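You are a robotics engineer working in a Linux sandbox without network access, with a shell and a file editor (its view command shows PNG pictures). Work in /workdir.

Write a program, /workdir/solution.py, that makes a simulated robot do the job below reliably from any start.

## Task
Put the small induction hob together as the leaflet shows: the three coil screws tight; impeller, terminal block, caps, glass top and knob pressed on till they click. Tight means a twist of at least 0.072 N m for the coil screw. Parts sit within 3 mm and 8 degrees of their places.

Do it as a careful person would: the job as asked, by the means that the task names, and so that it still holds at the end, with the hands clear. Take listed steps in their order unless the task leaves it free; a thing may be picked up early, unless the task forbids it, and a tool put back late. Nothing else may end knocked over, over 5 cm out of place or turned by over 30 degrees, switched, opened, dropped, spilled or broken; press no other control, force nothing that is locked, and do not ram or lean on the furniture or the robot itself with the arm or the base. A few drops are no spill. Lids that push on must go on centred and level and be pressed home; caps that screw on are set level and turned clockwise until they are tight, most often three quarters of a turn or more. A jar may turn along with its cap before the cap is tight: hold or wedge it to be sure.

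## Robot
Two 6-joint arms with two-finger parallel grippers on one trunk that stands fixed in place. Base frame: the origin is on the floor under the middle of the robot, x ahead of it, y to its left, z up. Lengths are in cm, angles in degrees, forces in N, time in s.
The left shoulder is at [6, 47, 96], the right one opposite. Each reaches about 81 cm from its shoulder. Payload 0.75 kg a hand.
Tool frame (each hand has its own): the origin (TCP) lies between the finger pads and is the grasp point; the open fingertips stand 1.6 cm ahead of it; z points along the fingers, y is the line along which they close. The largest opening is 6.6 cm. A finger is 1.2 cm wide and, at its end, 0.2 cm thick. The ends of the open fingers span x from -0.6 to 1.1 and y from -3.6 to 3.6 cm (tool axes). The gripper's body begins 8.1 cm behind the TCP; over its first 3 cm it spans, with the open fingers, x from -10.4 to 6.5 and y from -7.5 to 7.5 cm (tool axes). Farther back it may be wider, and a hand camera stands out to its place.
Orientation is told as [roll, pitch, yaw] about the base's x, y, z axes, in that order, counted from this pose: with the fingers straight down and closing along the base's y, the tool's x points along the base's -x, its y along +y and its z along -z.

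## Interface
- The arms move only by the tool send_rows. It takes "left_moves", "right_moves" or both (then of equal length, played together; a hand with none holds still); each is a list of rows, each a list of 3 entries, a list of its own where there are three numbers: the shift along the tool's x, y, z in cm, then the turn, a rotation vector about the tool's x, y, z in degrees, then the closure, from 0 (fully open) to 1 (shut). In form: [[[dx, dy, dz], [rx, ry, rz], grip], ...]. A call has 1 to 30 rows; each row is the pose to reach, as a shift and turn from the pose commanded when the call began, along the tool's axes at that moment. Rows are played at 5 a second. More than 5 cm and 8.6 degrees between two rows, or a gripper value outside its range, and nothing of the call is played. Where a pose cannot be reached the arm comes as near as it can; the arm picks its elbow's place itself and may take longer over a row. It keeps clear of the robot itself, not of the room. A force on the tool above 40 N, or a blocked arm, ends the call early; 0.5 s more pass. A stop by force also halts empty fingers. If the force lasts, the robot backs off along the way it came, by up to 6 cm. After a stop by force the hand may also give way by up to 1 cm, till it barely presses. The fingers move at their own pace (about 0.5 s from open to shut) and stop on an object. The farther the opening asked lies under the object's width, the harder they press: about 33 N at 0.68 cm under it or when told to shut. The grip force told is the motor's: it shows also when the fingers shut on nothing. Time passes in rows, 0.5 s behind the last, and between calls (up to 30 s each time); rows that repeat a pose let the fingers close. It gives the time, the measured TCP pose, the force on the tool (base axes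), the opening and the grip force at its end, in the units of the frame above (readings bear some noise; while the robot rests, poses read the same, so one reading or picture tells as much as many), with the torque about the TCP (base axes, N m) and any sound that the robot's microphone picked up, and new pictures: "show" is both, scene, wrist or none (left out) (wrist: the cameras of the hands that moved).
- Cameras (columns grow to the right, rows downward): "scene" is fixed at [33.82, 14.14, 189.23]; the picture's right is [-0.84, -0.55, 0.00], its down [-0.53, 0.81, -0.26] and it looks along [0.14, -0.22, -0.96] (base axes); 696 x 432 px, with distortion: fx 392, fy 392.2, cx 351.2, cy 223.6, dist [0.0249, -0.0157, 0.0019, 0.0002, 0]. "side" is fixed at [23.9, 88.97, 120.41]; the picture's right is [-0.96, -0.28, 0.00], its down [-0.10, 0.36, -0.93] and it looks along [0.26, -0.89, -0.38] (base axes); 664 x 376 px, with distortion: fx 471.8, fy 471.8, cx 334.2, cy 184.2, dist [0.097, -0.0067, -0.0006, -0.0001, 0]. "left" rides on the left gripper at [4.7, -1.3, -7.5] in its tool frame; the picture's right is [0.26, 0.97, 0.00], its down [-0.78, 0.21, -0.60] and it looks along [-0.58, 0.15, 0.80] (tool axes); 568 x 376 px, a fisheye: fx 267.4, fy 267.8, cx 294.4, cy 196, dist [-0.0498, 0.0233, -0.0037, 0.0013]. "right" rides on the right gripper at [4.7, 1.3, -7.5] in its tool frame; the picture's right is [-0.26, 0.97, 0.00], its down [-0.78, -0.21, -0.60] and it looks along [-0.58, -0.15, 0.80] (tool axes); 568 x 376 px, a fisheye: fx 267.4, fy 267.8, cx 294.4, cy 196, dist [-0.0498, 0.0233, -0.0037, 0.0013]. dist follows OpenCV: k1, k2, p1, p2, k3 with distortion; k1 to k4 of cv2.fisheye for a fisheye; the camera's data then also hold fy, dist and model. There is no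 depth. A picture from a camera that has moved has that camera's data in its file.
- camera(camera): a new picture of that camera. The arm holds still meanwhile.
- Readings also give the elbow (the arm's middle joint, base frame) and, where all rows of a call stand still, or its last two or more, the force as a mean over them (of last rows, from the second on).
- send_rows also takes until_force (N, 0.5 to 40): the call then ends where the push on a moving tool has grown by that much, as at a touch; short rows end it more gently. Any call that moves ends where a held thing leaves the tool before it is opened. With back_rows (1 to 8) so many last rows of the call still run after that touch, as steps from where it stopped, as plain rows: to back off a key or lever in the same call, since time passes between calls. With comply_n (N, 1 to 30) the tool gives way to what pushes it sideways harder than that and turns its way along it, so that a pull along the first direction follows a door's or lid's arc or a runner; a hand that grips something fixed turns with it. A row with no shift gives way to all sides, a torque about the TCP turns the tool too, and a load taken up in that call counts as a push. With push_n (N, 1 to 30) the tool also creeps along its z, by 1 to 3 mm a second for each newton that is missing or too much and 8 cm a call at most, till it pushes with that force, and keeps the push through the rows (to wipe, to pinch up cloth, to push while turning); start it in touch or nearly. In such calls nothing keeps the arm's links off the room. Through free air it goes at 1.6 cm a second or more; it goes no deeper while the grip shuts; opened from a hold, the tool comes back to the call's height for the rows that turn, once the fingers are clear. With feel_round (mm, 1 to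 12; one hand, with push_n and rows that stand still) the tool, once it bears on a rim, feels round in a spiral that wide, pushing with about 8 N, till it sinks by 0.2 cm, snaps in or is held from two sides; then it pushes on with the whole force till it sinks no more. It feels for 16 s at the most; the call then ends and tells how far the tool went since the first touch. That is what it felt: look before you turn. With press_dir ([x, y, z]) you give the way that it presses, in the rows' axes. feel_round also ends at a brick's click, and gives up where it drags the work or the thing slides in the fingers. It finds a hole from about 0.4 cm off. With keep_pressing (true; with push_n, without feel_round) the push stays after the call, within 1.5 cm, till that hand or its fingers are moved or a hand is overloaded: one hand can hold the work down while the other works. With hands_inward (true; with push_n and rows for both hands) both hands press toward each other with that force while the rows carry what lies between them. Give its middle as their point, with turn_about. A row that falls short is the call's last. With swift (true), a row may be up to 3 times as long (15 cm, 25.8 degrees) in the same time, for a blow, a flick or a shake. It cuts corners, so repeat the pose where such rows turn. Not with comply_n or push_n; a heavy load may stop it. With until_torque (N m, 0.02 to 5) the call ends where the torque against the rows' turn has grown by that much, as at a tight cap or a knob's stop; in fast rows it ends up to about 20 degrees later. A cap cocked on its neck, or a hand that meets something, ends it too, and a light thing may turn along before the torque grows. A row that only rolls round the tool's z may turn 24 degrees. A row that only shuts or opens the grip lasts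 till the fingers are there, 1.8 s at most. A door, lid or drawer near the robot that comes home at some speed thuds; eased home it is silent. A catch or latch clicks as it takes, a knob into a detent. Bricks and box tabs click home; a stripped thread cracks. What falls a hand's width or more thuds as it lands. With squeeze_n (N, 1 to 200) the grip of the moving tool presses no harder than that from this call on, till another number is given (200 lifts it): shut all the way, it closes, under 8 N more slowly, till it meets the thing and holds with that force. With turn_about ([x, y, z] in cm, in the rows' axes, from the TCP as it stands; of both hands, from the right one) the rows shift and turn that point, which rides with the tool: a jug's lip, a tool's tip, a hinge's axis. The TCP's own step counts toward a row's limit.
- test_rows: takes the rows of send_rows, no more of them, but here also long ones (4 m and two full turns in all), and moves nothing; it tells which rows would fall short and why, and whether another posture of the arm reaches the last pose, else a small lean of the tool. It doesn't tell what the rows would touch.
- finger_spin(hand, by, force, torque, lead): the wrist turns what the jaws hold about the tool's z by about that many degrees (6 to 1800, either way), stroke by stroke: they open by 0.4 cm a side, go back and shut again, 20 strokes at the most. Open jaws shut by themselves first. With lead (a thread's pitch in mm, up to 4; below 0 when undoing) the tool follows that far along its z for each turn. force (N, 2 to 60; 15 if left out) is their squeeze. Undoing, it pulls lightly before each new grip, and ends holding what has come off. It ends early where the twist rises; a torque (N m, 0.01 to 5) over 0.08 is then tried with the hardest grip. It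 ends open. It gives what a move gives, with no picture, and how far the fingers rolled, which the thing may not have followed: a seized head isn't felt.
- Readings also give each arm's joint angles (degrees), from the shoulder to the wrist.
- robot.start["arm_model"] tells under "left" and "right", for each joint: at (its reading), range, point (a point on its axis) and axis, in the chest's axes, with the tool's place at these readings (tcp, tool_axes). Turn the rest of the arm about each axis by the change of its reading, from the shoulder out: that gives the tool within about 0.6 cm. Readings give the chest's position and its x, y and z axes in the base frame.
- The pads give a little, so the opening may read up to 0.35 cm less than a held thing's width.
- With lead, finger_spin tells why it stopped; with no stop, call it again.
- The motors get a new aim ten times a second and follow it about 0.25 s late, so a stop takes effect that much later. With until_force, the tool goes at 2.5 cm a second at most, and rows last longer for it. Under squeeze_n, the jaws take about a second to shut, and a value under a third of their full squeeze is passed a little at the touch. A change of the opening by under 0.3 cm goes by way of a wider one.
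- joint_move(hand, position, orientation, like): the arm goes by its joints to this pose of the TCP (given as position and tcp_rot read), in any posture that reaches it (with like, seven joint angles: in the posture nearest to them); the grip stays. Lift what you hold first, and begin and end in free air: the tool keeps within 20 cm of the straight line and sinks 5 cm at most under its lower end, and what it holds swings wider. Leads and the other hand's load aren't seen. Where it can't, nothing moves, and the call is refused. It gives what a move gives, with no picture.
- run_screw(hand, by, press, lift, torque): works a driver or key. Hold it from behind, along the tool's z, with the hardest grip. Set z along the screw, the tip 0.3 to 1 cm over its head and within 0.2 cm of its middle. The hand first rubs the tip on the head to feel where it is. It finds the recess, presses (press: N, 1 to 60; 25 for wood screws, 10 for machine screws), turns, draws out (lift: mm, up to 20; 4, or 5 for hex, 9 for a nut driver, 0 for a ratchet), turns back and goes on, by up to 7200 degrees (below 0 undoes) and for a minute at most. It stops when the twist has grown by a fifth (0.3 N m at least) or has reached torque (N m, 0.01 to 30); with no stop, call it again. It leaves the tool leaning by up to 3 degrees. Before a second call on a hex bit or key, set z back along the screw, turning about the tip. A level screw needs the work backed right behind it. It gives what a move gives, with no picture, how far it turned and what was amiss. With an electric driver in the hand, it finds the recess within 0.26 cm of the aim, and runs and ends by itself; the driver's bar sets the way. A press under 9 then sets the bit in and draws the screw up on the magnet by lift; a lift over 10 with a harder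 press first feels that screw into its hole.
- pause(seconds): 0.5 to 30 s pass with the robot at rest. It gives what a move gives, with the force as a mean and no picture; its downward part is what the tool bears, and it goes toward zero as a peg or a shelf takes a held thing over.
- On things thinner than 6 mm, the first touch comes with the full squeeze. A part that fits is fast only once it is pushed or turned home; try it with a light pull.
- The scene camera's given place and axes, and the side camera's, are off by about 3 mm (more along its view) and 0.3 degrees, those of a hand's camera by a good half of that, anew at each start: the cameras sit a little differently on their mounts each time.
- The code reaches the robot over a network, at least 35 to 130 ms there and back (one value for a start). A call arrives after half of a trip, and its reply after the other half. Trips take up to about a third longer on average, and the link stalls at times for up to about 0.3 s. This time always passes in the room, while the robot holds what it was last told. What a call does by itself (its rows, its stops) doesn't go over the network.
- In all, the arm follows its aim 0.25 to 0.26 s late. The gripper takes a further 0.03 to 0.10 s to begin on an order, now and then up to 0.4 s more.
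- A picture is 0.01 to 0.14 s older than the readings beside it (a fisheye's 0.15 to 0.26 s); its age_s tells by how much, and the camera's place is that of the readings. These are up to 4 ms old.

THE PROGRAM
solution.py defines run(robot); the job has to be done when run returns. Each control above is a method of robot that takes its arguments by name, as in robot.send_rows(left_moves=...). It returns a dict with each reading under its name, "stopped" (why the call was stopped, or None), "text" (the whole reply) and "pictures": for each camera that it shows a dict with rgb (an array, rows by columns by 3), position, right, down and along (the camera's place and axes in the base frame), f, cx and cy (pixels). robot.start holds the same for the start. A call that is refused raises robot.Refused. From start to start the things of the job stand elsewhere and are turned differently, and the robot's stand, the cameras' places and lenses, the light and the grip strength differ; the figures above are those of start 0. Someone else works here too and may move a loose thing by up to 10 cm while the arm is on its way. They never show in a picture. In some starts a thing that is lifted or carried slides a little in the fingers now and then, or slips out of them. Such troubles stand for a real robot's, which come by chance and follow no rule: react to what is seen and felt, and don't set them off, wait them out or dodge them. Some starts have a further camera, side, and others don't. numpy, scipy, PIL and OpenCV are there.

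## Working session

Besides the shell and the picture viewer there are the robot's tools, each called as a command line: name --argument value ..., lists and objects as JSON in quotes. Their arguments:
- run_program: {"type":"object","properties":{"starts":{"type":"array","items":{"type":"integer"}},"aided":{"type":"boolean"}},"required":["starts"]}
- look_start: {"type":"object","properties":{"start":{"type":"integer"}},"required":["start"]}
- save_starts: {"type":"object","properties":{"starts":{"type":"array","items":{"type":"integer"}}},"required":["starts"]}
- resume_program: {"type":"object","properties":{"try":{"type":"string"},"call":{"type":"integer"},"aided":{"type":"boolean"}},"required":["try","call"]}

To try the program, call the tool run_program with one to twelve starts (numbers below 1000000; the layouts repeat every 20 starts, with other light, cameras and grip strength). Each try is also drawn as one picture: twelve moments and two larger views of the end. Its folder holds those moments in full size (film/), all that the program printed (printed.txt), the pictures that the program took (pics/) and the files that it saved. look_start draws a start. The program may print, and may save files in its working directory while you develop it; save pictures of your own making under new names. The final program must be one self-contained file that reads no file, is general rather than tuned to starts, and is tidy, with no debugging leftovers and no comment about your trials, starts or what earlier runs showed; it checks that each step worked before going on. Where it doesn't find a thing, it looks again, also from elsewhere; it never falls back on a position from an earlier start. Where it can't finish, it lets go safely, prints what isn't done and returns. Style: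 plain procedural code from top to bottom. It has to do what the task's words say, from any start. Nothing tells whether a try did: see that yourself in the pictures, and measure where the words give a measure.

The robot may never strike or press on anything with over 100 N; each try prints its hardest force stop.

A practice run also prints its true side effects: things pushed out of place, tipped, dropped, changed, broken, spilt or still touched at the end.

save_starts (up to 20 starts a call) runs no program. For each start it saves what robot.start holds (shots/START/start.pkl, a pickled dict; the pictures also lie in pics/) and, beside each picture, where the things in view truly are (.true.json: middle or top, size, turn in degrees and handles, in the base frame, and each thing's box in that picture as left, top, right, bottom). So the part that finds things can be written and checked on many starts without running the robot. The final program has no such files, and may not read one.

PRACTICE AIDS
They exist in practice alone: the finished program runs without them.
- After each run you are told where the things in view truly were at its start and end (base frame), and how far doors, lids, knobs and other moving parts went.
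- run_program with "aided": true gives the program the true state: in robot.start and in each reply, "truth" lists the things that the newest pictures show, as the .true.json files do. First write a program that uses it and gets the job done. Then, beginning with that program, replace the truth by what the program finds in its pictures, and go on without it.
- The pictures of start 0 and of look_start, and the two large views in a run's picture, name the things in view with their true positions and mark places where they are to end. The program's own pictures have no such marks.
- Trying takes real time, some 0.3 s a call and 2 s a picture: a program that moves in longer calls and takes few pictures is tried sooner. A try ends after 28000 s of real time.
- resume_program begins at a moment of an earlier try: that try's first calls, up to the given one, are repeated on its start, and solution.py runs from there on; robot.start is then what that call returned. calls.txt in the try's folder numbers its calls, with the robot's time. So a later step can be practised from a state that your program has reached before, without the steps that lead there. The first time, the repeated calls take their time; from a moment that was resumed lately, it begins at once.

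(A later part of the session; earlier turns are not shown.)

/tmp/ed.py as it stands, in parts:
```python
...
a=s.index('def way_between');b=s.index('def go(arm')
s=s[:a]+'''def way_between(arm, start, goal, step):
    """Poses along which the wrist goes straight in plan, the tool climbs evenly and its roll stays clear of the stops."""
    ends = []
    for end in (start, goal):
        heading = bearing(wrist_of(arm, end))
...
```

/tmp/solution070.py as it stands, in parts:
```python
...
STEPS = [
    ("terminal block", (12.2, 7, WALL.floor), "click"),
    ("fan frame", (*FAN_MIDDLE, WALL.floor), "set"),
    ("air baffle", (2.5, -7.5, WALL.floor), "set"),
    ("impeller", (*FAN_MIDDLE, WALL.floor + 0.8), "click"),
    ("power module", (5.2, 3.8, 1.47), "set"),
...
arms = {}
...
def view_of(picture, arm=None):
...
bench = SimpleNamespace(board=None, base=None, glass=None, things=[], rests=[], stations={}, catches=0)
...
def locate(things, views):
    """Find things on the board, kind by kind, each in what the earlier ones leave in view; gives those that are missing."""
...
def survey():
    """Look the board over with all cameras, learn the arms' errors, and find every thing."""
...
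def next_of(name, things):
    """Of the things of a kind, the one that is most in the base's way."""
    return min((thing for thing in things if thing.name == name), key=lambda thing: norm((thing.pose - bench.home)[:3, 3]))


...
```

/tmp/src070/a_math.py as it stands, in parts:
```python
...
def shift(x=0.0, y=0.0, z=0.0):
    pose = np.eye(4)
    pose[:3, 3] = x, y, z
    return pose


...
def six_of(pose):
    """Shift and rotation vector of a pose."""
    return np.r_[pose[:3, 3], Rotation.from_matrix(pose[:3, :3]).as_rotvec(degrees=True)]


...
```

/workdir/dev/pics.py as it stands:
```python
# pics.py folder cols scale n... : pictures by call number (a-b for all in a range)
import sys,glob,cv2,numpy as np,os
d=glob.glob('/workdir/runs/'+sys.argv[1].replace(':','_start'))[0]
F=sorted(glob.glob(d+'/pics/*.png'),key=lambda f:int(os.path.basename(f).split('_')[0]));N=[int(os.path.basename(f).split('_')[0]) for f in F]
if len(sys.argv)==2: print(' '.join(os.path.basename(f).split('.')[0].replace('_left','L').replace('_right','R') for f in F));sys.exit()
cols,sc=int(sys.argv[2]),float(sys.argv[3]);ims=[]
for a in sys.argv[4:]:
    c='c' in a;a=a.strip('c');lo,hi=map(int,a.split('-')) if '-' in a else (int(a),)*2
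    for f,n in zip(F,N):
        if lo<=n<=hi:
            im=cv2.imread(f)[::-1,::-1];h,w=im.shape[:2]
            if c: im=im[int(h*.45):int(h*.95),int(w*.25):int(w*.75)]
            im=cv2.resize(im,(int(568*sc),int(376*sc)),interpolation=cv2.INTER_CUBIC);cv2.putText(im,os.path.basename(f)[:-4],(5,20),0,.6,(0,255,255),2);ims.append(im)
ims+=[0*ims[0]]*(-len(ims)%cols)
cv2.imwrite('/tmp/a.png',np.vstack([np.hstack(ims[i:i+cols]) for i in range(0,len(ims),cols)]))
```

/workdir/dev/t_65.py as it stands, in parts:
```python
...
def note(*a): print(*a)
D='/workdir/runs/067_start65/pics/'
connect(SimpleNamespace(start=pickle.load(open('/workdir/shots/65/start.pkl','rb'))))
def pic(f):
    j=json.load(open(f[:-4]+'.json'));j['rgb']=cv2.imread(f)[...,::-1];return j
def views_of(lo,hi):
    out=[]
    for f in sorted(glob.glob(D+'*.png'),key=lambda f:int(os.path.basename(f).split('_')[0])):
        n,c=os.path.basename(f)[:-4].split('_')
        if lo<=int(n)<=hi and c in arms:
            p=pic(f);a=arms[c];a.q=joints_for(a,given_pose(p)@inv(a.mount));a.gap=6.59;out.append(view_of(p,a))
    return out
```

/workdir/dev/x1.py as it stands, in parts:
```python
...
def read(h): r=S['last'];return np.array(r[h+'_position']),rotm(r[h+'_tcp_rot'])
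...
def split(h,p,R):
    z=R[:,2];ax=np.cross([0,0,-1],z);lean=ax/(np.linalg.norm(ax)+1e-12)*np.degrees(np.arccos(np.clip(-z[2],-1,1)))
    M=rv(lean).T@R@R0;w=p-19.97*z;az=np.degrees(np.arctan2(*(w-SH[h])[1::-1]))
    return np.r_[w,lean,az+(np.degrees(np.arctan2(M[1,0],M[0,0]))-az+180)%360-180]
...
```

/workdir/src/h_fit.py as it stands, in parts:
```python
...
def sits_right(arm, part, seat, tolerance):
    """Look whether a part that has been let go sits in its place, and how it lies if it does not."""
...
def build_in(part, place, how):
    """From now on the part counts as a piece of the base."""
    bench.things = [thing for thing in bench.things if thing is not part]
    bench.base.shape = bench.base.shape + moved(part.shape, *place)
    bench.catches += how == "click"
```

run_program --starts '[71,72,73,74,75,76,77,78,79,80]'

```text
start 71: the program ran to its end; ended at 2681 s after 1811 calls; force stops 0; side effects: none; picture: runs/070_start71/film.png
truly, at the start (base frame, cm): cooling fan frame middle [69.8, -41.5, 76.0], turned -90.0 degrees; green power module middle [49.8, -23.5, 77.1], turned -90.0 degrees; key and display strip middle [39.8, -1.5, 78.1], turned -90.0 degrees; touch key spring middle [52.8, -34.5, 76.0], turned -90.0 degrees; touch key spring middle [52.8, -39.0, 76.0], turned -90.0 degrees; air baffle middle [46.8, -41.5, 76.3], turned -90.0 degrees; induction coil middle [65.4, -25.5, 76.8], turned -90.0 degrees; sensor holder middle [52.8, -43.5, 75.9], turned -90.0 degrees; heat sensor middle [40.8, -32.5, 76.0], turned -90.0 degrees; fan impeller middle [60.3, -41.5, 75.9], turned -90.0 degrees; red retaining cap middle [39.8, 15.0, 75.8], turned -90.0 degrees; red retaining cap middle [39.8, 19.4,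 75.8], turned -90.0 degrees; red retaining cap middle [39.8, 23.8, 75.8], turned -90.0 degrees; red retaining cap middle [39.8, 28.2, 75.8], turned -90.0 degrees; mains terminal block middle [46.8, -34.0, 76.0], turned -90.0 degrees; coil screw middle [40.8, -17.5, 75.8], turned -90.0 degrees
truly, at the end (base frame, cm): cooling fan frame middle [66.5, -11.2, 77.2], turned -87.0 degrees; green power module middle [61.9, -0.1, 77.6], turned -87.0 degrees; key and display strip middle [45.1, -4.9, 81.1], turned -87.0 degrees; touch key spring middle [45.0, -2.0, 80.2], turned -147.0 degrees; air baffle middle [59.8, -11.5, 77.5], turned -87.0 degrees; induction coil middle [60.4, -4.0, 79.4], turned -87.0 degrees; sensor holder middle [59.4, -4.0, 79.9], turned 78.0 degrees; heat sensor middle [59.4, -4.0, 80.6], turned 82.0 degrees; fan impeller middle [66.5, -11.1, 77.9], turned 48.0 degrees; red retaining cap middle [44.6, 2.7, 80.0], turned -72.0 degrees; red retaining cap middle [45.5, -12.6, 80.0], turned -132.0 degrees; red retaining cap middle [65.0, -5.7, 77.5], turned 153.0 degrees; red retaining cap middle [58.7, 5.4, 77.5], turned -167.0 degrees; mains terminal block middle [68.6, 3.4, 77.3], turned -87.0 degrees; glass hob top middle [56.9, -4.3, 80.6], turned -87.0 degrees; power knob middle [45.4, -9.7, 82.7], turned -88.0 degrees
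The hob is put together.

start 72: the program ran to its end; ended at 2899 s after 1960 calls; force stops 0; side effects: none; picture: runs/070_start72/film.png
truly, at the start (base frame, cm): cooling fan frame middle [69.8, -41.5, 76.0], turned -90.0 degrees; green power module middle [49.8, -23.5, 77.1], turned -90.0 degrees; key and display strip middle [39.8, -1.5, 78.1], turned -90.0 degrees; touch key spring middle [52.8, -34.5, 76.0], turned -90.0 degrees; touch key spring middle [52.8, -39.0, 76.0], turned -90.0 degrees; air baffle middle [46.8, -41.5, 76.3], turned -90.0 degrees; induction coil middle [65.4, -25.5, 76.8], turned -90.0 degrees; sensor holder middle [52.8, -43.5, 75.9], turned -90.0 degrees; heat sensor middle [40.8, -32.5, 76.0], turned -90.0 degrees; fan impeller middle [60.3, -41.5, 75.9], turned -90.0 degrees; red retaining cap middle [39.8, 15.0, 75.8], turned -90.0 degrees; red retaining cap middle [39.8, 19.4, 75.8], turned -90.0 degrees; red retaining cap middle [39.8, 23.8, 75.8], turned -90.0 degrees; red retaining cap middle [39.8, 28.2, 75.8], turned -90.0 degrees; mains terminal block middle [46.8, -34.0, 76.0], turned -90.0 degrees; coil screw middle [40.8, -17.5, 75.8], turned -90.0 degrees
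truly, at the end (base frame, cm): cooling fan frame middle [66.7, -11.6, 77.2], turned -86.0 degrees; green power module middle [62.0, -0.6, 77.6], turned -86.0 degrees; key and display strip middle [45.3, -5.5, 81.1], turned -86.0 degrees; air baffle middle [60.0, -12.1, 77.5], turned -86.0 degrees; induction coil middle [60.6, -4.6, 79.4], turned -86.0 degrees; sensor holder middle [59.5, -4.6, 79.9], turned -88.0 degrees; fan impeller middle [66.8, -11.6, 77.9], turned 38.0 degrees; red retaining cap middle [44.7, 2.1, 80.0], turned -71.0 degrees; red retaining cap middle [45.7, -13.2, 80.0], turned -99.0 degrees; red retaining cap middle [65.1, -6.2, 77.5], turned 153.0 degrees; red retaining cap middle [58.8, 4.8, 77.5], turned -166.0 degrees; mains terminal block middle [68.7, 3.0, 77.3], turned -86.0 degrees; glass hob top middle [57.0, -4.8, 80.6], turned -86.0 degrees; power knob middle [45.6, -10.3, 82.7], turned -86.0 degrees; stubby screwdriver middle [39.8, 37.0, 76.8], turned -92.0 degrees
Could not fit the spring: the spring is not where it was.
Could not tighten a screw: the screwdriver has shifted in the hand.
The hob is put together.

start 73: the program ran to its end; ended at 2654 s after 1828 calls; force stops 0; side effects: none; picture: runs/070_start73/film.png
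truly, at the start (base frame, cm): cooling fan frame middle [69.8, -41.5, 76.0], turned -90.0 degrees; green power module middle [49.8, -23.5, 77.1], turned -90.0 degrees; key and display strip middle [39.8, -1.5, 78.1], turned -90.0 degrees; touch key spring middle [52.8, -34.5, 76.0], turned -90.0 degrees; touch key spring middle [52.8, -39.0, 76.0], turned -90.0 degrees; air baffle middle [46.8, -41.5, 76.3], turned -90.0 degrees; induction coil middle [65.4, -25.5, 76.8], turned -90.0 degrees; sensor holder middle [52.8, -43.5, 75.9], turned -90.0 degrees; heat sensor middle [40.8, -32.5, 76.0], turned -90.0 degrees; fan impeller middle [60.3, -41.5, 75.9], turned -90.0 degrees; red retaining cap middle [39.8, 15.0, 75.8], turned -90.0 degrees; red retaining cap middle [39.8, 19.4, 75.8], turned -90.0 degrees; red retaining cap middle [39.8, 23.8, 75.8], turned -90.0 degrees; red retaining cap middle [39.8, 28.2, 75.8], turned -90.0 degrees; mains terminal block middle [46.8, -34.0, 76.0], turned -90.0 degrees; coil screw middle [40.8, -17.5, 75.8], turned -90.0 degrees
truly, at the end (base frame, cm): cooling fan frame middle [66.2, -11.2, 77.2], turned -87.0 degrees; green power module middle [61.5, -0.2, 77.6], turned -87.0 degrees; key and display strip middle [44.8, -4.9, 81.1], turned -87.0 degrees; touch key spring middle [44.6, -2.1, 80.2], turned -162.0 degrees; air baffle middle [59.5, -11.6, 77.5], turned -87.0 degrees; induction coil middle [60.1, -4.1, 79.4], turned -87.0 degrees; sensor holder middle [59.1, -4.1, 79.9], turned 161.0 degrees; heat sensor middle [59.0, -4.1, 80.6], turned 47.0 degrees; fan impeller middle [66.2, -11.2, 77.9], turned 48.0 degrees; red retaining cap middle [44.3, 2.7, 80.0], turned -71.0 degrees; red retaining cap middle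 [45.2, -12.7, 80.0], turned -146.0 degrees; red retaining cap middle [64.6, -5.7, 77.5], turned 153.0 degrees; red retaining cap middle [58.4, 5.3, 77.5], turned -163.0 degrees; mains terminal block middle [68.3, 3.4, 77.3], turned -87.0 degrees; glass hob top middle [56.5, -4.3, 80.6], turned -87.0 degrees; power knob middle [45.1, -9.7, 82.7], turned -87.0 degrees
Could not fit the cap: the cap is not where it was.
The hob is put together.

start 74: the program ran to its end; ended at 4580 s after 2878 calls; force stops 0; side effects: none; picture: runs/070_start74/film.png
truly, at the start (base frame, cm): cooling fan frame middle [69.8, -41.5, 76.0], turned -90.0 degrees; green power module middle [49.8, -23.5, 77.1], turned -90.0 degrees; key and display strip middle [39.8, -1.5, 78.1], turned -90.0 degrees; touch key spring middle [52.8, -34.5, 76.0], turned -90.0 degrees; touch key spring middle [52.8, -39.0, 76.0], turned -90.0 degrees; air baffle middle [46.8, -41.5, 76.3], turned -90.0 degrees; induction coil middle [65.4, -25.5, 76.8], turned -90.0 degrees; sensor holder middle [52.8, -43.5, 75.9], turned -90.0 degrees; heat sensor middle [40.8, -32.5, 76.0], turned -90.0 degrees; fan impeller middle [60.3, -41.5, 75.9], turned -90.0 degrees; red retaining cap middle [39.8, 15.0, 75.8], turned -90.0 degrees; red retaining cap middle [39.8, 19.4, 75.8], turned -90.0 degrees; red retaining cap middle [39.8, 23.8, 75.8], turned -90.0 degrees; red retaining cap middle [39.8, 28.2, 75.8], turned -90.0 degrees; mains terminal block middle [46.8, -34.0, 76.0], turned -90.0 degrees; coil screw middle [40.8, -17.5, 75.8], turned -90.0 degrees
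truly, at the end (base frame, cm): cooling fan frame middle [46.5, -1.3, 77.2], turned -180.0 degrees; green power module middle [57.9, 2.7, 77.6], turned -180.0 degrees; key and display strip middle [54.0, 19.6, 81.1], turned -180.0 degrees; touch key spring middle [59.5, 19.6, 80.2], turned 126.0 degrees; air baffle middle [46.5, 5.4, 77.5], turned -180.0 degrees; induction coil middle [54.0, 4.3, 79.4], turned -180.0 degrees; sensor holder middle [52.8, -43.5, 75.9], turned -90.0 degrees; heat sensor middle [40.8, -32.5, 76.0], turned -90.0 degrees; fan impeller middle [46.5, -1.4, 77.9], turned -45.0 degrees; red retaining cap middle [61.6, 19.7, 80.0], turned -164.0 degrees; red retaining cap middle [46.2, 19.6, 80.0], turned 134.0 degrees; red retaining cap middle [52.1, -0.1, 77.5], turned 60.0 degrees; red retaining cap middle [63.5, 5.5, 77.5], turned 101.0 degrees; mains terminal block middle [61.1, -4.3, 77.3], turned -179.0 degrees; coil screw middle [44.7, 11.2, 76.8], turned 14.0 degrees; glass hob top middle [59.0, 36.8, 76.5], turned -91.0 degrees
Could not slide the glass top aside: the fingers landed on the glass top.
Could not fit the screw: the screw is not seen in its place.
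Could not fit the screw: the screw is not seen in its place.
Could not fit the screw: the screw is not where it was.
Could not fit the screw: the screw is not where it was.
Could not tighten a screw: the screwdriver has shifted in the hand.
Could not tighten a screw: the screwdriver has shifted in the hand.
Could not tighten a screw: there is no screw under the screwdriver.
Could not tighten a screw: there is no screw under the screwdriver.
Could not tighten a screw: there is no screw under the screwdriver.
Could not tighten a screw: there is no screw under the screwdriver.
Could not tighten a screw: there is no screw under the screwdriver.
Could not tighten a screw: there is no screw under the screwdriver.
Could not tighten a screw: there is no screw under the screwdriver.
Could not tighten a screw: there is no screw under the screwdriver.
Could not tighten a screw: there is no screw under the screwdriver.
Could not tighten a screw: there is no screw under the screwdriver.
Could not tighten a screw: there is no screw under the screwdriver.
Not done: tighten a screw, tighten a screw, fit the sensor holder, fit the heat sensor, lay the screwdriver aside, set the glass top on, press the glass top home, fit the knob, put the screwdriver back.

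start 75: the program ran to its end; ended at 2702 s after 1846 calls; force stops 0; side effects: none; picture: runs/070_start75/film.png
truly, at the start (base frame, cm): cooling fan frame middle [69.8, -41.5, 76.0], turned -90.0 degrees; green power module middle [49.8, -23.5, 77.1], turned -90.0 degrees; key and display strip middle [39.8, -1.5, 78.1], turned -90.0 degrees; touch key spring middle [52.8, -34.5, 76.0], turned -90.0 degrees; touch key spring middle [52.8, -39.0, 76.0], turned -90.0 degrees; air baffle middle [46.8, -41.5, 76.3], turned -90.0 degrees; induction coil middle [65.4, -25.5, 76.8], turned -90.0 degrees; sensor holder middle [52.8, -43.5, 75.9], turned -90.0 degrees; heat sensor middle [40.8, -32.5, 76.0], turned -90.0 degrees; fan impeller middle [60.3, -41.5, 75.9], turned -90.0 degrees; red retaining cap middle [39.8, 15.0, 75.8], turned -90.0 degrees; red retaining cap middle [39.8, 19.4, 75.8], turned -90.0 degrees; red retaining cap middle [39.8, 23.8, 75.8], turned -90.0 degrees; red retaining cap middle [39.8, 28.2, 75.8], turned -90.0 degrees; mains terminal block middle [46.8, -34.0, 76.0], turned -90.0 degrees; coil screw middle [40.8, -17.5, 75.8], turned -90.0 degrees
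truly, at the end (base frame, cm): cooling fan frame middle [66.5, -11.5, 77.2], turned -87.0 degrees; green power module middle [61.8, -0.5, 77.6], turned -87.0 degrees; key and display strip middle [45.1, -5.3, 81.1], turned -86.0 degrees; air baffle middle [59.8, -11.9, 77.5], turned -87.0 degrees; induction coil middle [60.3, -4.4, 79.4], turned -87.0 degrees; sensor holder middle [59.3, -4.4, 79.9], turned -87.0 degrees; fan impeller middle [66.5, -11.5, 77.9], turned 40.0 degrees; red retaining cap middle [44.6, 2.4, 80.0], turned -72.0 degrees; red retaining cap middle [45.5, -13.0, 80.0], turned -100.0 degrees; red retaining cap middle [64.9, -6.0, 77.5], turned 153.0 degrees; red retaining cap middle [58.6, 5.0, 77.5], turned -162.0 degrees; mains terminal block middle [68.6, 3.1, 77.3], turned -86.0 degrees; glass hob top middle [56.8, -4.6, 80.6], turned -86.0 degrees; power knob middle [45.3, -10.1, 82.7], turned -86.0 degrees; stubby screwdriver middle [40.0, 37.0, 76.8], turned -91.0 degrees
Could not tighten a screw: the screwdriver has shifted in the hand.
The hob is put together.

start 76: the program ran to its end; ended at 2703 s after 1847 calls; force stops 0; side effects: none; picture: runs/070_start76/film.png
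truly, at the start (base frame, cm): cooling fan frame middle [69.8, -41.5, 76.0], turned -90.0 degrees; green power module middle [49.8, -23.5, 77.1], turned -90.0 degrees; key and display strip middle [39.8, -1.5, 78.1], turned -90.0 degrees; touch key spring middle [52.8, -34.5, 76.0], turned -90.0 degrees; touch key spring middle [52.8, -39.0, 76.0], turned -90.0 degrees; air baffle middle [46.8, -41.5, 76.3], turned -90.0 degrees; induction coil middle [65.4, -25.5, 76.8], turned -90.0 degrees; sensor holder middle [52.8, -43.5, 75.9], turned -90.0 degrees; heat sensor middle [40.8, -32.5, 76.0], turned -90.0 degrees; fan impeller middle [60.3, -41.5, 75.9], turned -90.0 degrees; red retaining cap middle [39.8, 15.0, 75.8], turned -90.0 degrees; red retaining cap middle [39.8, 19.4, 75.8], turned -90.0 degrees; red retaining cap middle [39.8, 23.8, 75.8], turned -90.0 degrees; red retaining cap middle [39.8, 28.2, 75.8], turned -90.0 degrees; mains terminal block middle [46.8, -34.0, 76.0], turned -90.0 degrees; coil screw middle [40.8, -21.5, 75.8], turned -90.0 degrees
truly, at the end (base frame, cm): cooling fan frame middle [66.5, -11.6, 77.2], turned -86.0 degrees; green power module middle [61.7, -0.5, 77.6], turned -86.0 degrees; key and display strip middle [45.0, -5.5, 81.1], turned -86.0 degrees; touch key spring middle [44.6, -0.1, 80.2], turned -148.0 degrees; touch key spring middle [44.8, -2.7, 80.2], turned -146.0 degrees; air baffle middle [59.8, -12.0, 77.5], turned -86.0 degrees; induction coil middle [60.3, -4.6, 79.4], turned -86.0 degrees; sensor holder middle [59.3, -4.6, 79.9], turned 176.0 degrees; heat sensor middle [59.3, -4.5, 80.6], turned 55.0 degrees; fan impeller middle [66.5, -11.5, 77.9], turned 49.0 degrees; red retaining cap middle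 [44.5, 2.1, 80.0], turned -71.0 degrees; red retaining cap middle [45.5, -13.2, 80.0], turned -99.0 degrees; red retaining cap middle [64.9, -6.1, 77.5], turned 154.0 degrees; red retaining cap middle [58.5, 4.9, 77.5], turned -163.0 degrees; mains terminal block middle [68.5, 3.1, 77.3], turned -86.0 degrees; glass hob top middle [56.8, -4.7, 80.6], turned -86.0 degrees
Could not fit the screw: stopped in row 1 (right hand): the held thing left the tool; the commanded pose is now the measured one.
The hob is put together.

start 77: the program ran to its end; ended at 2611 s after 1797 calls; force stops 0; side effects: none; picture: runs/070_start77/film.png
truly, at the start (base frame, cm): cooling fan frame middle [69.8, -41.5, 76.0], turned -90.0 degrees; green power module middle [49.8, -23.5, 77.1], turned -90.0 degrees; key and display strip middle [39.8, -1.5, 78.1], turned -90.0 degrees; touch key spring middle [52.8, -34.5, 76.0], turned -90.0 degrees; touch key spring middle [52.8, -39.0, 76.0], turned -90.0 degrees; air baffle middle [46.8, -41.5, 76.3], turned -90.0 degrees; induction coil middle [65.4, -25.5, 76.8], turned -90.0 degrees; sensor holder middle [52.8, -43.5, 75.9], turned -90.0 degrees; heat sensor middle [40.8, -32.5, 76.0], turned -90.0 degrees; fan impeller middle [60.3, -41.5, 75.9], turned -90.0 degrees; red retaining cap middle [39.8, 15.0, 75.8], turned -90.0 degrees; red retaining cap middle [39.8, 19.4, 75.8], turned -90.0 degrees; red retaining cap middle [39.8, 23.8, 75.8], turned -90.0 degrees; red retaining cap middle [39.8, 28.2, 75.8], turned -90.0 degrees; mains terminal block middle [46.8, -34.0, 76.0], turned -90.0 degrees; coil screw middle [40.8, -17.5, 75.8], turned -90.0 degrees
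truly, at the end (base frame, cm): cooling fan frame middle [66.4, -11.1, 77.2], turned -86.0 degrees; green power module middle [61.7, -0.1, 77.6], turned -86.0 degrees; key and display strip middle [45.0, -5.0, 81.1], turned -86.0 degrees; touch key spring middle [44.6, 0.5, 80.2], turned -160.0 degrees; air baffle middle [59.7, -11.5, 77.5], turned -86.0 degrees; induction coil middle [60.3, -4.0, 79.4], turned -86.0 degrees; sensor holder middle [59.2, -4.1, 79.9], turned 161.0 degrees; fan impeller middle [66.5, -11.1, 77.9], turned 49.0 degrees; red retaining cap middle [44.5, 2.7, 80.0], turned -71.0 degrees; red retaining cap middle [45.4, -12.7, 80.0], turned -146.0 degrees; red retaining cap middle [64.8, -5.7, 77.5], turned -179.0 degrees; red retaining cap middle [58.5, 5.4, 77.5], turned -162.0 degrees; mains terminal block middle [68.4, 3.5, 77.3], turned -86.0 degrees; glass hob top middle [56.7, -4.3, 80.6], turned -86.0 degrees; power knob middle [45.3, -9.8, 82.7], turned -86.0 degrees; stubby screwdriver middle [40.1, 37.0, 76.8], turned -91.0 degrees
The hob is put together.

start 78: the program ran to its end; ended at 2509 s after 1717 calls; force stops 0; side effects: none; picture: runs/070_start78/film.png
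truly, at the start (base frame, cm): cooling fan frame middle [69.8, -41.5, 76.0], turned -90.0 degrees; green power module middle [49.8, -23.5, 77.1], turned -90.0 degrees; key and display strip middle [39.8, -1.5, 78.1], turned -90.0 degrees; touch key spring middle [52.8, -34.5, 76.0], turned -90.0 degrees; touch key spring middle [52.8, -39.0, 76.0], turned -90.0 degrees; air baffle middle [46.8, -41.5, 76.3], turned -90.0 degrees; induction coil middle [65.4, -25.5, 76.8], turned -90.0 degrees; sensor holder middle [52.8, -43.5, 75.9], turned -90.0 degrees; heat sensor middle [40.8, -32.5, 76.0], turned -90.0 degrees; fan impeller middle [60.3, -41.5, 75.9], turned -90.0 degrees; red retaining cap middle [39.8, 15.0, 75.8], turned -90.0 degrees; red retaining cap middle [39.8, 19.4, 75.8], turned -90.0 degrees; red retaining cap middle [39.8, 23.8, 75.8], turned -90.0 degrees; red retaining cap middle [39.8, 28.2, 75.8], turned -90.0 degrees; mains terminal block middle [46.8, -34.0, 76.0], turned -90.0 degrees; coil screw middle [40.8, -17.5, 75.8], turned -90.0 degrees
truly, at the end (base frame, cm): cooling fan frame middle [66.1, -11.8, 77.2], turned -89.0 degrees; green power module middle [61.9, -0.6, 77.6], turned -89.0 degrees; key and display strip middle [45.0, -4.7, 81.1], turned -89.0 degrees; touch key spring middle [44.9, -1.8, 80.2], turned -164.0 degrees; air baffle middle [59.4, -11.9, 77.5], turned -89.0 degrees; induction coil middle [60.3, -4.5, 79.4], turned -89.0 degrees; sensor holder middle [59.2, -4.4, 79.9], turned 158.0 degrees; heat sensor middle [59.2, -4.4, 80.6], turned 138.0 degrees; fan impeller middle [66.1, -11.8, 77.9], turned 55.0 degrees; red retaining cap middle [44.8, 2.9, 80.0], turned -74.0 degrees; red retaining cap middle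 [45.1, -12.5, 80.0], turned -148.0 degrees; red retaining cap middle [64.8, -6.3, 77.5], turned 178.0 degrees; red retaining cap middle [58.9, 5.0, 77.5], turned -165.0 degrees; mains terminal block middle [68.8, 2.7, 77.3], turned -89.0 degrees; glass hob top middle [56.7, -4.5, 80.6], turned -89.0 degrees; power knob middle [45.1, -9.5, 82.7], turned -89.0 degrees
The hob is put together.

start 79: the program ran to its end; ended at 3034 s after 1972 calls; force stops 0; side effects: none; picture: runs/070_start79/film.png
truly, at the start (base frame, cm): cooling fan frame middle [69.8, -41.5, 76.0], turned -90.0 degrees; green power module middle [49.8, -23.5, 77.1], turned -90.0 degrees; key and display strip middle [39.8, -1.5, 78.1], turned -90.0 degrees; touch key spring middle [52.8, -34.5, 76.0], turned -90.0 degrees; touch key spring middle [52.8, -39.0, 76.0], turned -90.0 degrees; air baffle middle [46.8, -41.5, 76.3], turned -90.0 degrees; induction coil middle [65.4, -25.5, 76.8], turned -90.0 degrees; sensor holder middle [52.8, -43.5, 75.9], turned -90.0 degrees; heat sensor middle [40.8, -32.5, 76.0], turned -90.0 degrees; fan impeller middle [60.3, -41.5, 75.9], turned -90.0 degrees; red retaining cap middle [39.8, 15.0, 75.8], turned -90.0 degrees; red retaining cap middle [39.8, 19.4, 75.8], turned -90.0 degrees; red retaining cap middle [39.8, 23.8, 75.8], turned -90.0 degrees; red retaining cap middle [39.8, 28.2, 75.8], turned -90.0 degrees; mains terminal block middle [46.8, -34.0, 76.0], turned -90.0 degrees; glass hob top middle [59.0, 27.5, 76.5], turned -90.0 degrees
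truly, at the end (base frame, cm): cooling fan frame middle [66.5, -11.6, 77.2], turned -87.0 degrees; green power module middle [61.8, -0.6, 77.6], turned -87.0 degrees; key and display strip middle [45.1, -5.4, 81.1], turned -87.0 degrees; touch key spring middle [44.9, -2.6, 80.2], turned -137.0 degrees; air baffle middle [59.8, -12.1, 77.5], turned -87.0 degrees; induction coil middle [60.3, -4.5, 79.4], turned -87.0 degrees; sensor holder middle [59.3, -4.5, 79.9], turned 177.0 degrees; heat sensor middle [59.3, -4.4, 80.6], turned 148.0 degrees; fan impeller middle [66.5, -11.6, 77.9], turned 48.0 degrees; red retaining cap middle [44.6, 2.2, 80.0], turned -70.0 degrees; red retaining cap middle [45.5, -13.1, 80.0], turned -135.0 degrees; red retaining cap middle [64.9, -6.2, 77.5], turned 153.0 degrees; red retaining cap middle [58.6, 4.9, 77.5], turned -163.0 degrees; mains terminal block middle [68.6, 3.0, 77.3], turned -87.0 degrees; glass hob top middle [56.8, -4.8, 80.6], turned -86.0 degrees; power knob middle [45.4, -10.2, 82.7], turned -86.0 degrees
Could not fit the fan frame: the fan frame is not where it was.
Could not tighten a screw: the screwdriver has shifted in the hand.
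Could not tighten a screw: the screwdriver has shifted in the hand.
The hob is put together.

start 80: the program ran to its end; ended at 2749 s after 1861 calls; force stops 0; side effects: none; picture: runs/070_start80/film.png
truly, at the start (base frame, cm): cooling fan frame middle [69.8, -41.5, 76.0], turned -90.0 degrees; green power module middle [49.8, -23.5, 77.1], turned -90.0 degrees; key and display strip middle [39.8, -1.5, 78.1], turned -90.0 degrees; touch key spring middle [52.8, -34.5, 76.0], turned -90.0 degrees; touch key spring middle [52.8, -39.0, 76.0], turned -90.0 degrees; air baffle middle [46.8, -41.5, 76.3], turned -90.0 degrees; induction coil middle [65.4, -25.5, 76.8], turned -90.0 degrees; sensor holder middle [52.8, -43.5, 75.9], turned -90.0 degrees; heat sensor middle [40.8, -32.5, 76.0], turned -90.0 degrees; fan impeller middle [60.3, -41.5, 75.9], turned -90.0 degrees; red retaining cap middle [39.8, 15.0, 75.8], turned -90.0 degrees; red retaining cap middle [39.8, 19.4, 75.8], turned -90.0 degrees; red retaining cap middle [39.8, 23.8, 75.8], turned -90.0 degrees; red retaining cap middle [39.8, 28.2, 75.8], turned -90.0 degrees; mains terminal block middle [46.8, -34.0, 76.0], turned -90.0 degrees; coil screw middle [40.8, -21.5, 75.8], turned -90.0 degrees
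truly, at the end (base frame, cm): cooling fan frame middle [66.6, -11.4, 77.2], turned -87.0 degrees; green power module middle [61.9, -0.3, 77.6], turned -87.0 degrees; key and display strip middle [45.2, -5.1, 81.1], turned -87.0 degrees; touch key spring middle [45.0, -2.2, 80.2], turned -143.0 degrees; air baffle middle [59.9, -11.8, 77.5], turned -87.0 degrees; induction coil middle [60.4, -4.3, 79.4], turned -87.0 degrees; sensor holder middle [59.4, -4.3, 79.9], turned 160.0 degrees; heat sensor middle [59.5, -4.3, 80.6], turned 46.0 degrees; fan impeller middle [66.6, -11.3, 77.9], turned 48.0 degrees; red retaining cap middle [44.7, 2.5, 80.0], turned -72.0 degrees; red retaining cap middle [45.6, -12.8, 80.0], turned -146.0 degrees; red retaining cap middle [65.0, -5.9, 77.5], turned -177.0 degrees; red retaining cap middle [58.7, 5.2, 77.5], turned -164.0 degrees; mains terminal block middle [68.7, 3.2, 77.3], turned -87.0 degrees; glass hob top middle [56.9, -4.5, 80.6], turned -87.0 degrees; power knob middle [45.4, -9.9, 82.7], turned -87.0 degrees
Could not tighten a screw: the screwdriver has shifted in the hand.
The hob is put together.
```

```bash
cd /workdir; python dev/pics.py 070:74 | tr ' ' '\n' | sed -n 100,260p | awk '{printf "%s ", $0}'; echo; echo; python dev/pics.py 070:76 | tr ' ' '\n' | sed -n 85,150p | awk '{printf "%s ", $0}'
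```

```text
723R 744R 746R 757R 759R 775R 778R 790R 792R 810R 812R 826R 828R 844R 847L 848R 870L 871R 891L 892R 911R 925R 927R 943R 945R 959R 961R 988R 990R 1003R 1005R 1022R 1025R 1038R 1050L 1052L 1054L 1056L 1058L 1060L 1063R 1065R 1067R 1069R 1071R 1073R 1075R 1078R 1080R 1082R 1084R 1095R 1097R 1112R 1114R 1131R 1143L 1145L 1147L 1149L 1151L 1153L 1156R 1158R 1160R 1162R 1164R 1166R 1168R 1170R 1172R 1174R 1177R 1189L 1191L 1193L 1195L 1197L 1199L 1202R 1204R 1206R 1208R 1210R 1212R 1214R 1216R 1218R 1220R 1223R 1235L 1237L 1239L 1241L 1243L 1245L 1248R 1250R 1252R 1254R 1256R 1258R 1260R 1262R 1264R 1266R 1268R 1283R 1285R 1303R 1305R 1322R 1325L 1326R 1349L 1350R 1367L 1390L 1404L 1408L 1425L 1439L 1456L 1472L 1484L 1495L 1510L 1522L 1532L 1544L 1546L 1548L 1550L 1552L 1554L 1557R 1559R 1561R 1563R 1565R 1567R 1571L 1597L 1612L 1616L 1634L 1650L 1661L 1664L 1665R 1687L 1688R 1707L 1729L 1745L 1750L 1763L 1773L 1783L 1795L 1797L 

656R 668R 670R 686R 688R 701R 704R 724R 726R 738R 740R 756R 758R 771R 773R 788R 792L 793R 816L 817R 838L 839R 856R 867R 869R 886R 888R 915L 917L 919L 921L 923L 926L 929R 931R 933R 935R 937R 939R 941R 943R 945R 947R 949R 962R 964R 980R 982R 993R 995R 1008R 1012L 1013R 1035L 1036R 1054L 1078L 1082L 1094L 1108L 1122L 1134L 1145L 1159L 1169L 1182L 
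```

```bash
cd /workdir && python dev/pics.py 070:74 5 0.62 775c 778c 790c 792c 810c 812c 826c 828c 844c 911c 925c 927c 943c 945c 959c 961c 988c 990c 1003c 1005c 1022c 1025c 1038c 1084c 1095c 1097c 1112c 1114c 1131c 1177c; cp /tmp/a.png /tmp/b.png; python dev/pics.py 070:76 5 0.62 856c 867c 869c 886c 888c 949c 962c 964c 980c 982c; cp /tmp/a.png /tmp/c.png;  python dev/pics.py 070:74 5 0.62 1223c 1268c 1283c 1285c 1303c 1305c 1322c 1661c 1750c 1763c; python -c "
import cv2,numpy as np;cv2.imwrite('/tmp/c.png',np.vstack([cv2.imread('/tmp/a.png'),cv2.imread('/tmp/c.png')]))"
```

```text
(no output)
```

View /tmp/b.png

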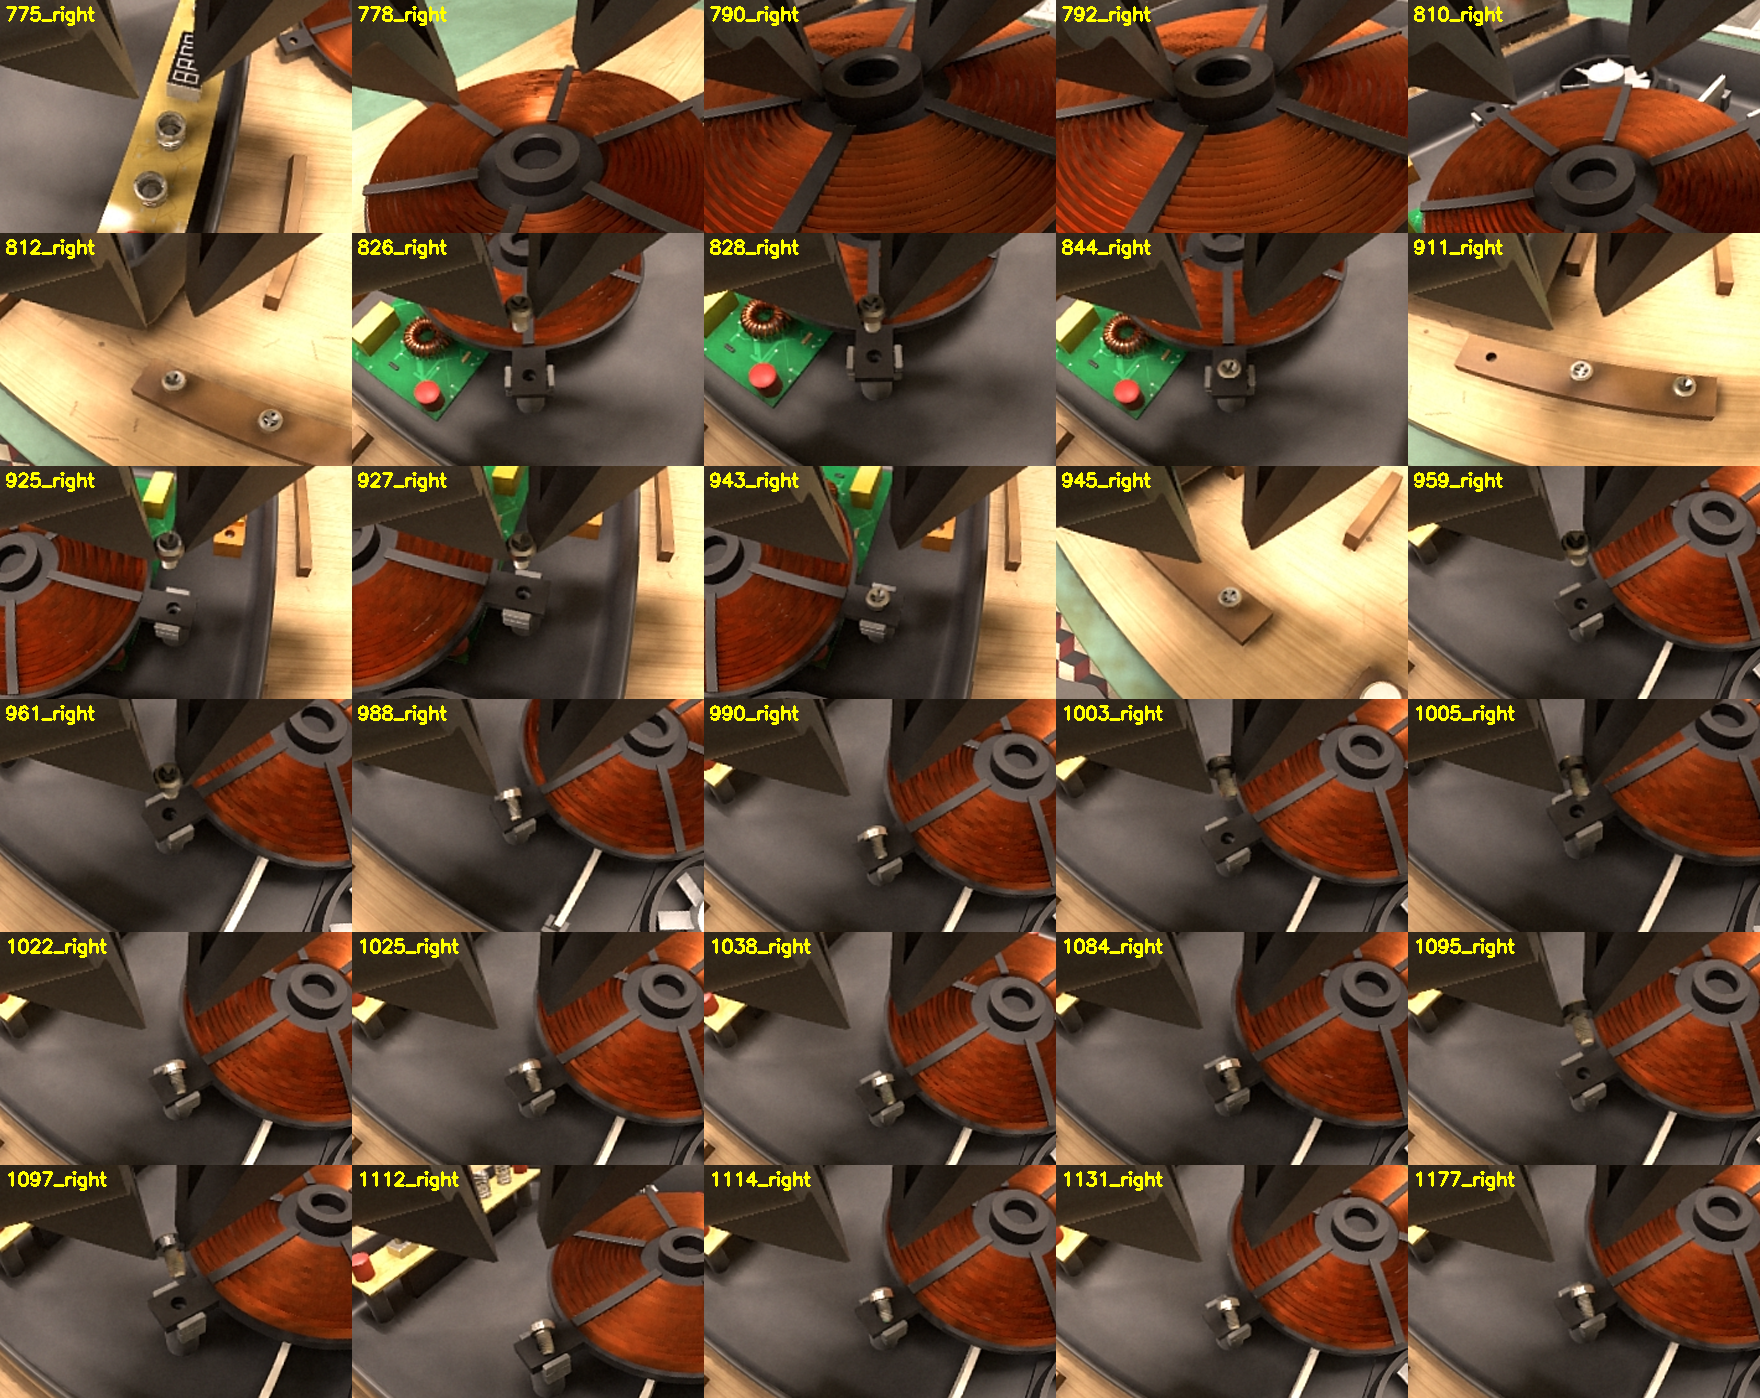

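View /tmp/c.png

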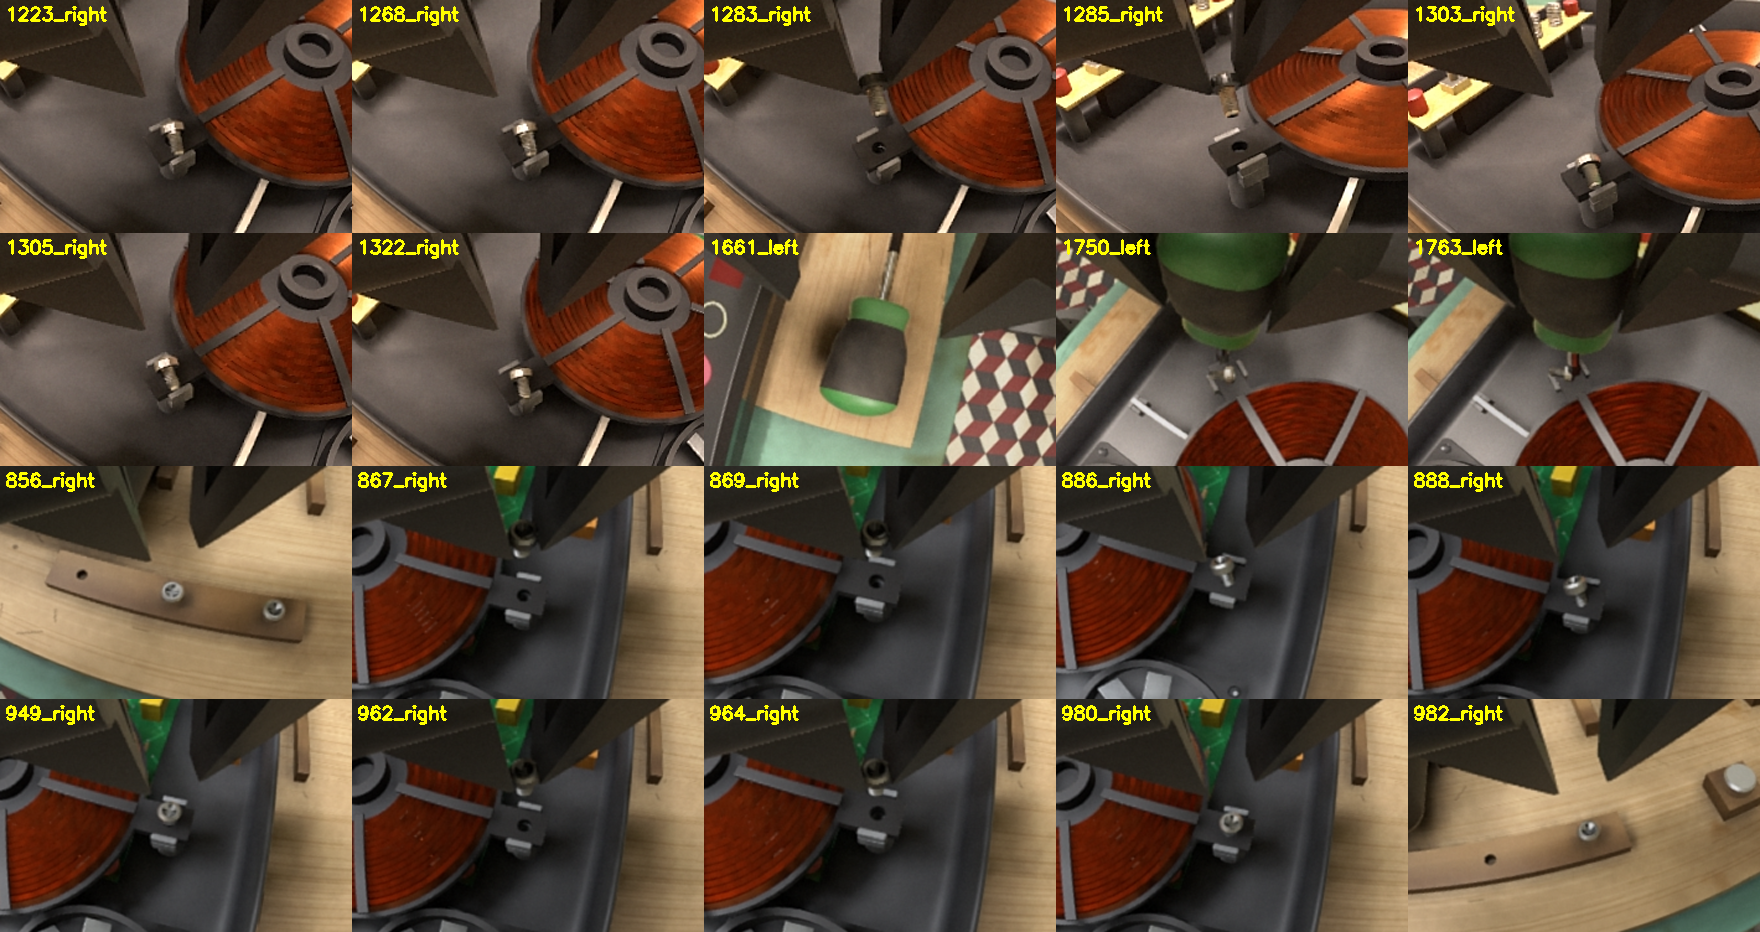

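save_starts --starts '[74]'

```text
shots/74: start.pkl, pics/000_scene.true.json, pics/000_right.true.json, pics/000_left.true.json, pics/000_side.true.json
```

```bash
cd /workdir && sed 's/067_start65/070_start74/; s#shots/65#shots/74#; s/def views_of(lo,hi)/def views_of(lo,hi,gap=6.59)/; s/a.gap=6.59/a.gap=gap/' dev/t_65.py > dev/t_74.py && cat > /tmp/t4.py <<'E'
exec(open('/workdir/dev/t_74.py').read())
F=sorted(glob.glob(D+'*.png'),key=lambda f:int(os.path.basename(f).split('_')[0]))
V=views_of(1,80)[:24];it=iter([V[:12],V[12:]])
go_through=lambda *a:None
look=lambda: view_of(pic([f for f in F if 'scene' in f][1]))
look_from=lambda arm,poses: next(it)
aimed=lambda arm:arm.pose
_n=note;note=lambda *a:None
survey()
for n,p,h in STEPS[:15]: build_in(next_of(n,bench.things),p,h)
note=_n
locate([bench.glass,bench.base],views_of(1050,1073))
for a in arms.values(): a.command=None
pickle.dump((988,arms,vars(bench)),open('/workdir/dev/data/s74.pkl','wb'))
print(six_of(bench.base.pose))
part=next_of('screw',bench.things)
for c in 988,1022,1038,1112,1131,1303,1322:
    look=lambda arm: views_of(c,c,1.5)[0];mark=lambda:None
    try: print(c,sits_right(arms['right'],part,shift(*STEPS[15][1]),.2))
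    except Setback as e: print(c,e)
E
python /tmp/t4.py; grep -h -A1 "refit screw" runs/06[56]_*/notes.txt | grep sits | cut -d' ' -f5 | sort | tr '\n' ' '; grep -h -- "---- screw " runs/06[56]_*/notes.txt | cut -d' ' -f6,7 | sort | uniq -c; grep -n -A4 "def wrap\|def yaw_of" src/a_math.py
```

```text
find glass top [0.77 0.69] [60.08 36.7  75.31] [60.08 36.7  75.31]
find base [0.63 0.55] [55.73 -4.61 75.23] [55.74 -4.6  75.22]
[ 55.73  -4.61  75.23   0.     0.01 -90.18]
confirm base 0.79 [-0.12  0.06 -0.03  0.03  0.02  0.07]
refit screw 0.33 [ 0.05  0.03  0.   -0.25  0.33  0.  ]
sits 0.520161512702145 [  0.12  -0.07   0.2  -13.15 -25.99   0.46]
988 False
confirm base 0.78 [ 0.04 -0.03 -0.03  0.04  0.01 -0.06]
refit screw 0.44 [-0.06  0.15  0.22 -1.21 -0.54 -0.  ]
sits 0.5693892567628124 [  0.04   0.01   0.32  -1.66 -14.13  -0.22]
1022 False
confirm base 0.79 [-0.   -0.01 -0.03  0.04 -0.    0.  ]
refit screw 0.29 [-0.02  0.04  0.05 -0.27 -0.12  0.  ]
sits 0.4677753767249272 [ 0.02 -0.03  0.3  -8.42 -6.34  0.17]
1038 the screw is not seen in its place
confirm base 0.77 [ 0.04  0.02  0.    0.06 -0.04 -0.04]
refit screw 0.43 [ 0.08  0.07  0.02 -0.63  0.47  0.  ]
sits 0.6476611381791227 [  0.1   -0.02   0.27 -23.63 -26.78  -2.03]
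1112 False
confirm base 0.79 [-0.02 -0.02 -0.03  0.03 -0.02  0.03]
refit screw 0.34 [-0.05  0.03  0.05 -0.23 -0.43 -0.  ]
sits 0.4382431383428842 [-0.05  0.03  0.05 -0.23 -0.43 -0.  ]
1131 the screw is not seen in its place
confirm base 0.78 [ 0.01  0.03 -0.    0.08 -0.04 -0.1 ]
refit screw 0.4 [-0.01  0.04  0.11 -0.48 -0.28  0.  ]
sits 0.661165535496452 [  0.17  -0.07   0.14 -20.96 -27.41  -1.27]
1303 False
confirm base 0.79 [-0.03 -0.02 -0.03  0.05 -0.02  0.13]
refit screw 0.48 [-0.07  0.06  0.1  -0.46 -0.7   0.  ]
sits 0.5816036141954886 [-0.07  0.06  0.1  -0.46 -0.7   0.  ]
1322 True
0.74 0.74 0.75 0.76 0.76 0.76 0.76 0.77 0.79 0.79 0.8 0.81 0.81 0.81 0.82 0.83 0.83 0.84 0.85 0.85 0.85 0.86 0.86 0.86 0.87 0.87 0.88 0.89 0.9 0.92 0.93 0.94 0.95 0.95 0.96 1.01      28 right 14
      8 right 8
49:def wrap(angle, period=360.0):
50-    return (angle + period / 2) % period - period / 2
51-
52-
53-def bearing(vector):
--
57:def yaw_of(pose):
58-    return np.degrees(np.arctan2(pose[1, 0] - pose[0, 1], pose[0, 0] + pose[1, 1]))
59-
60-
61-def tilt_of(pose):
```

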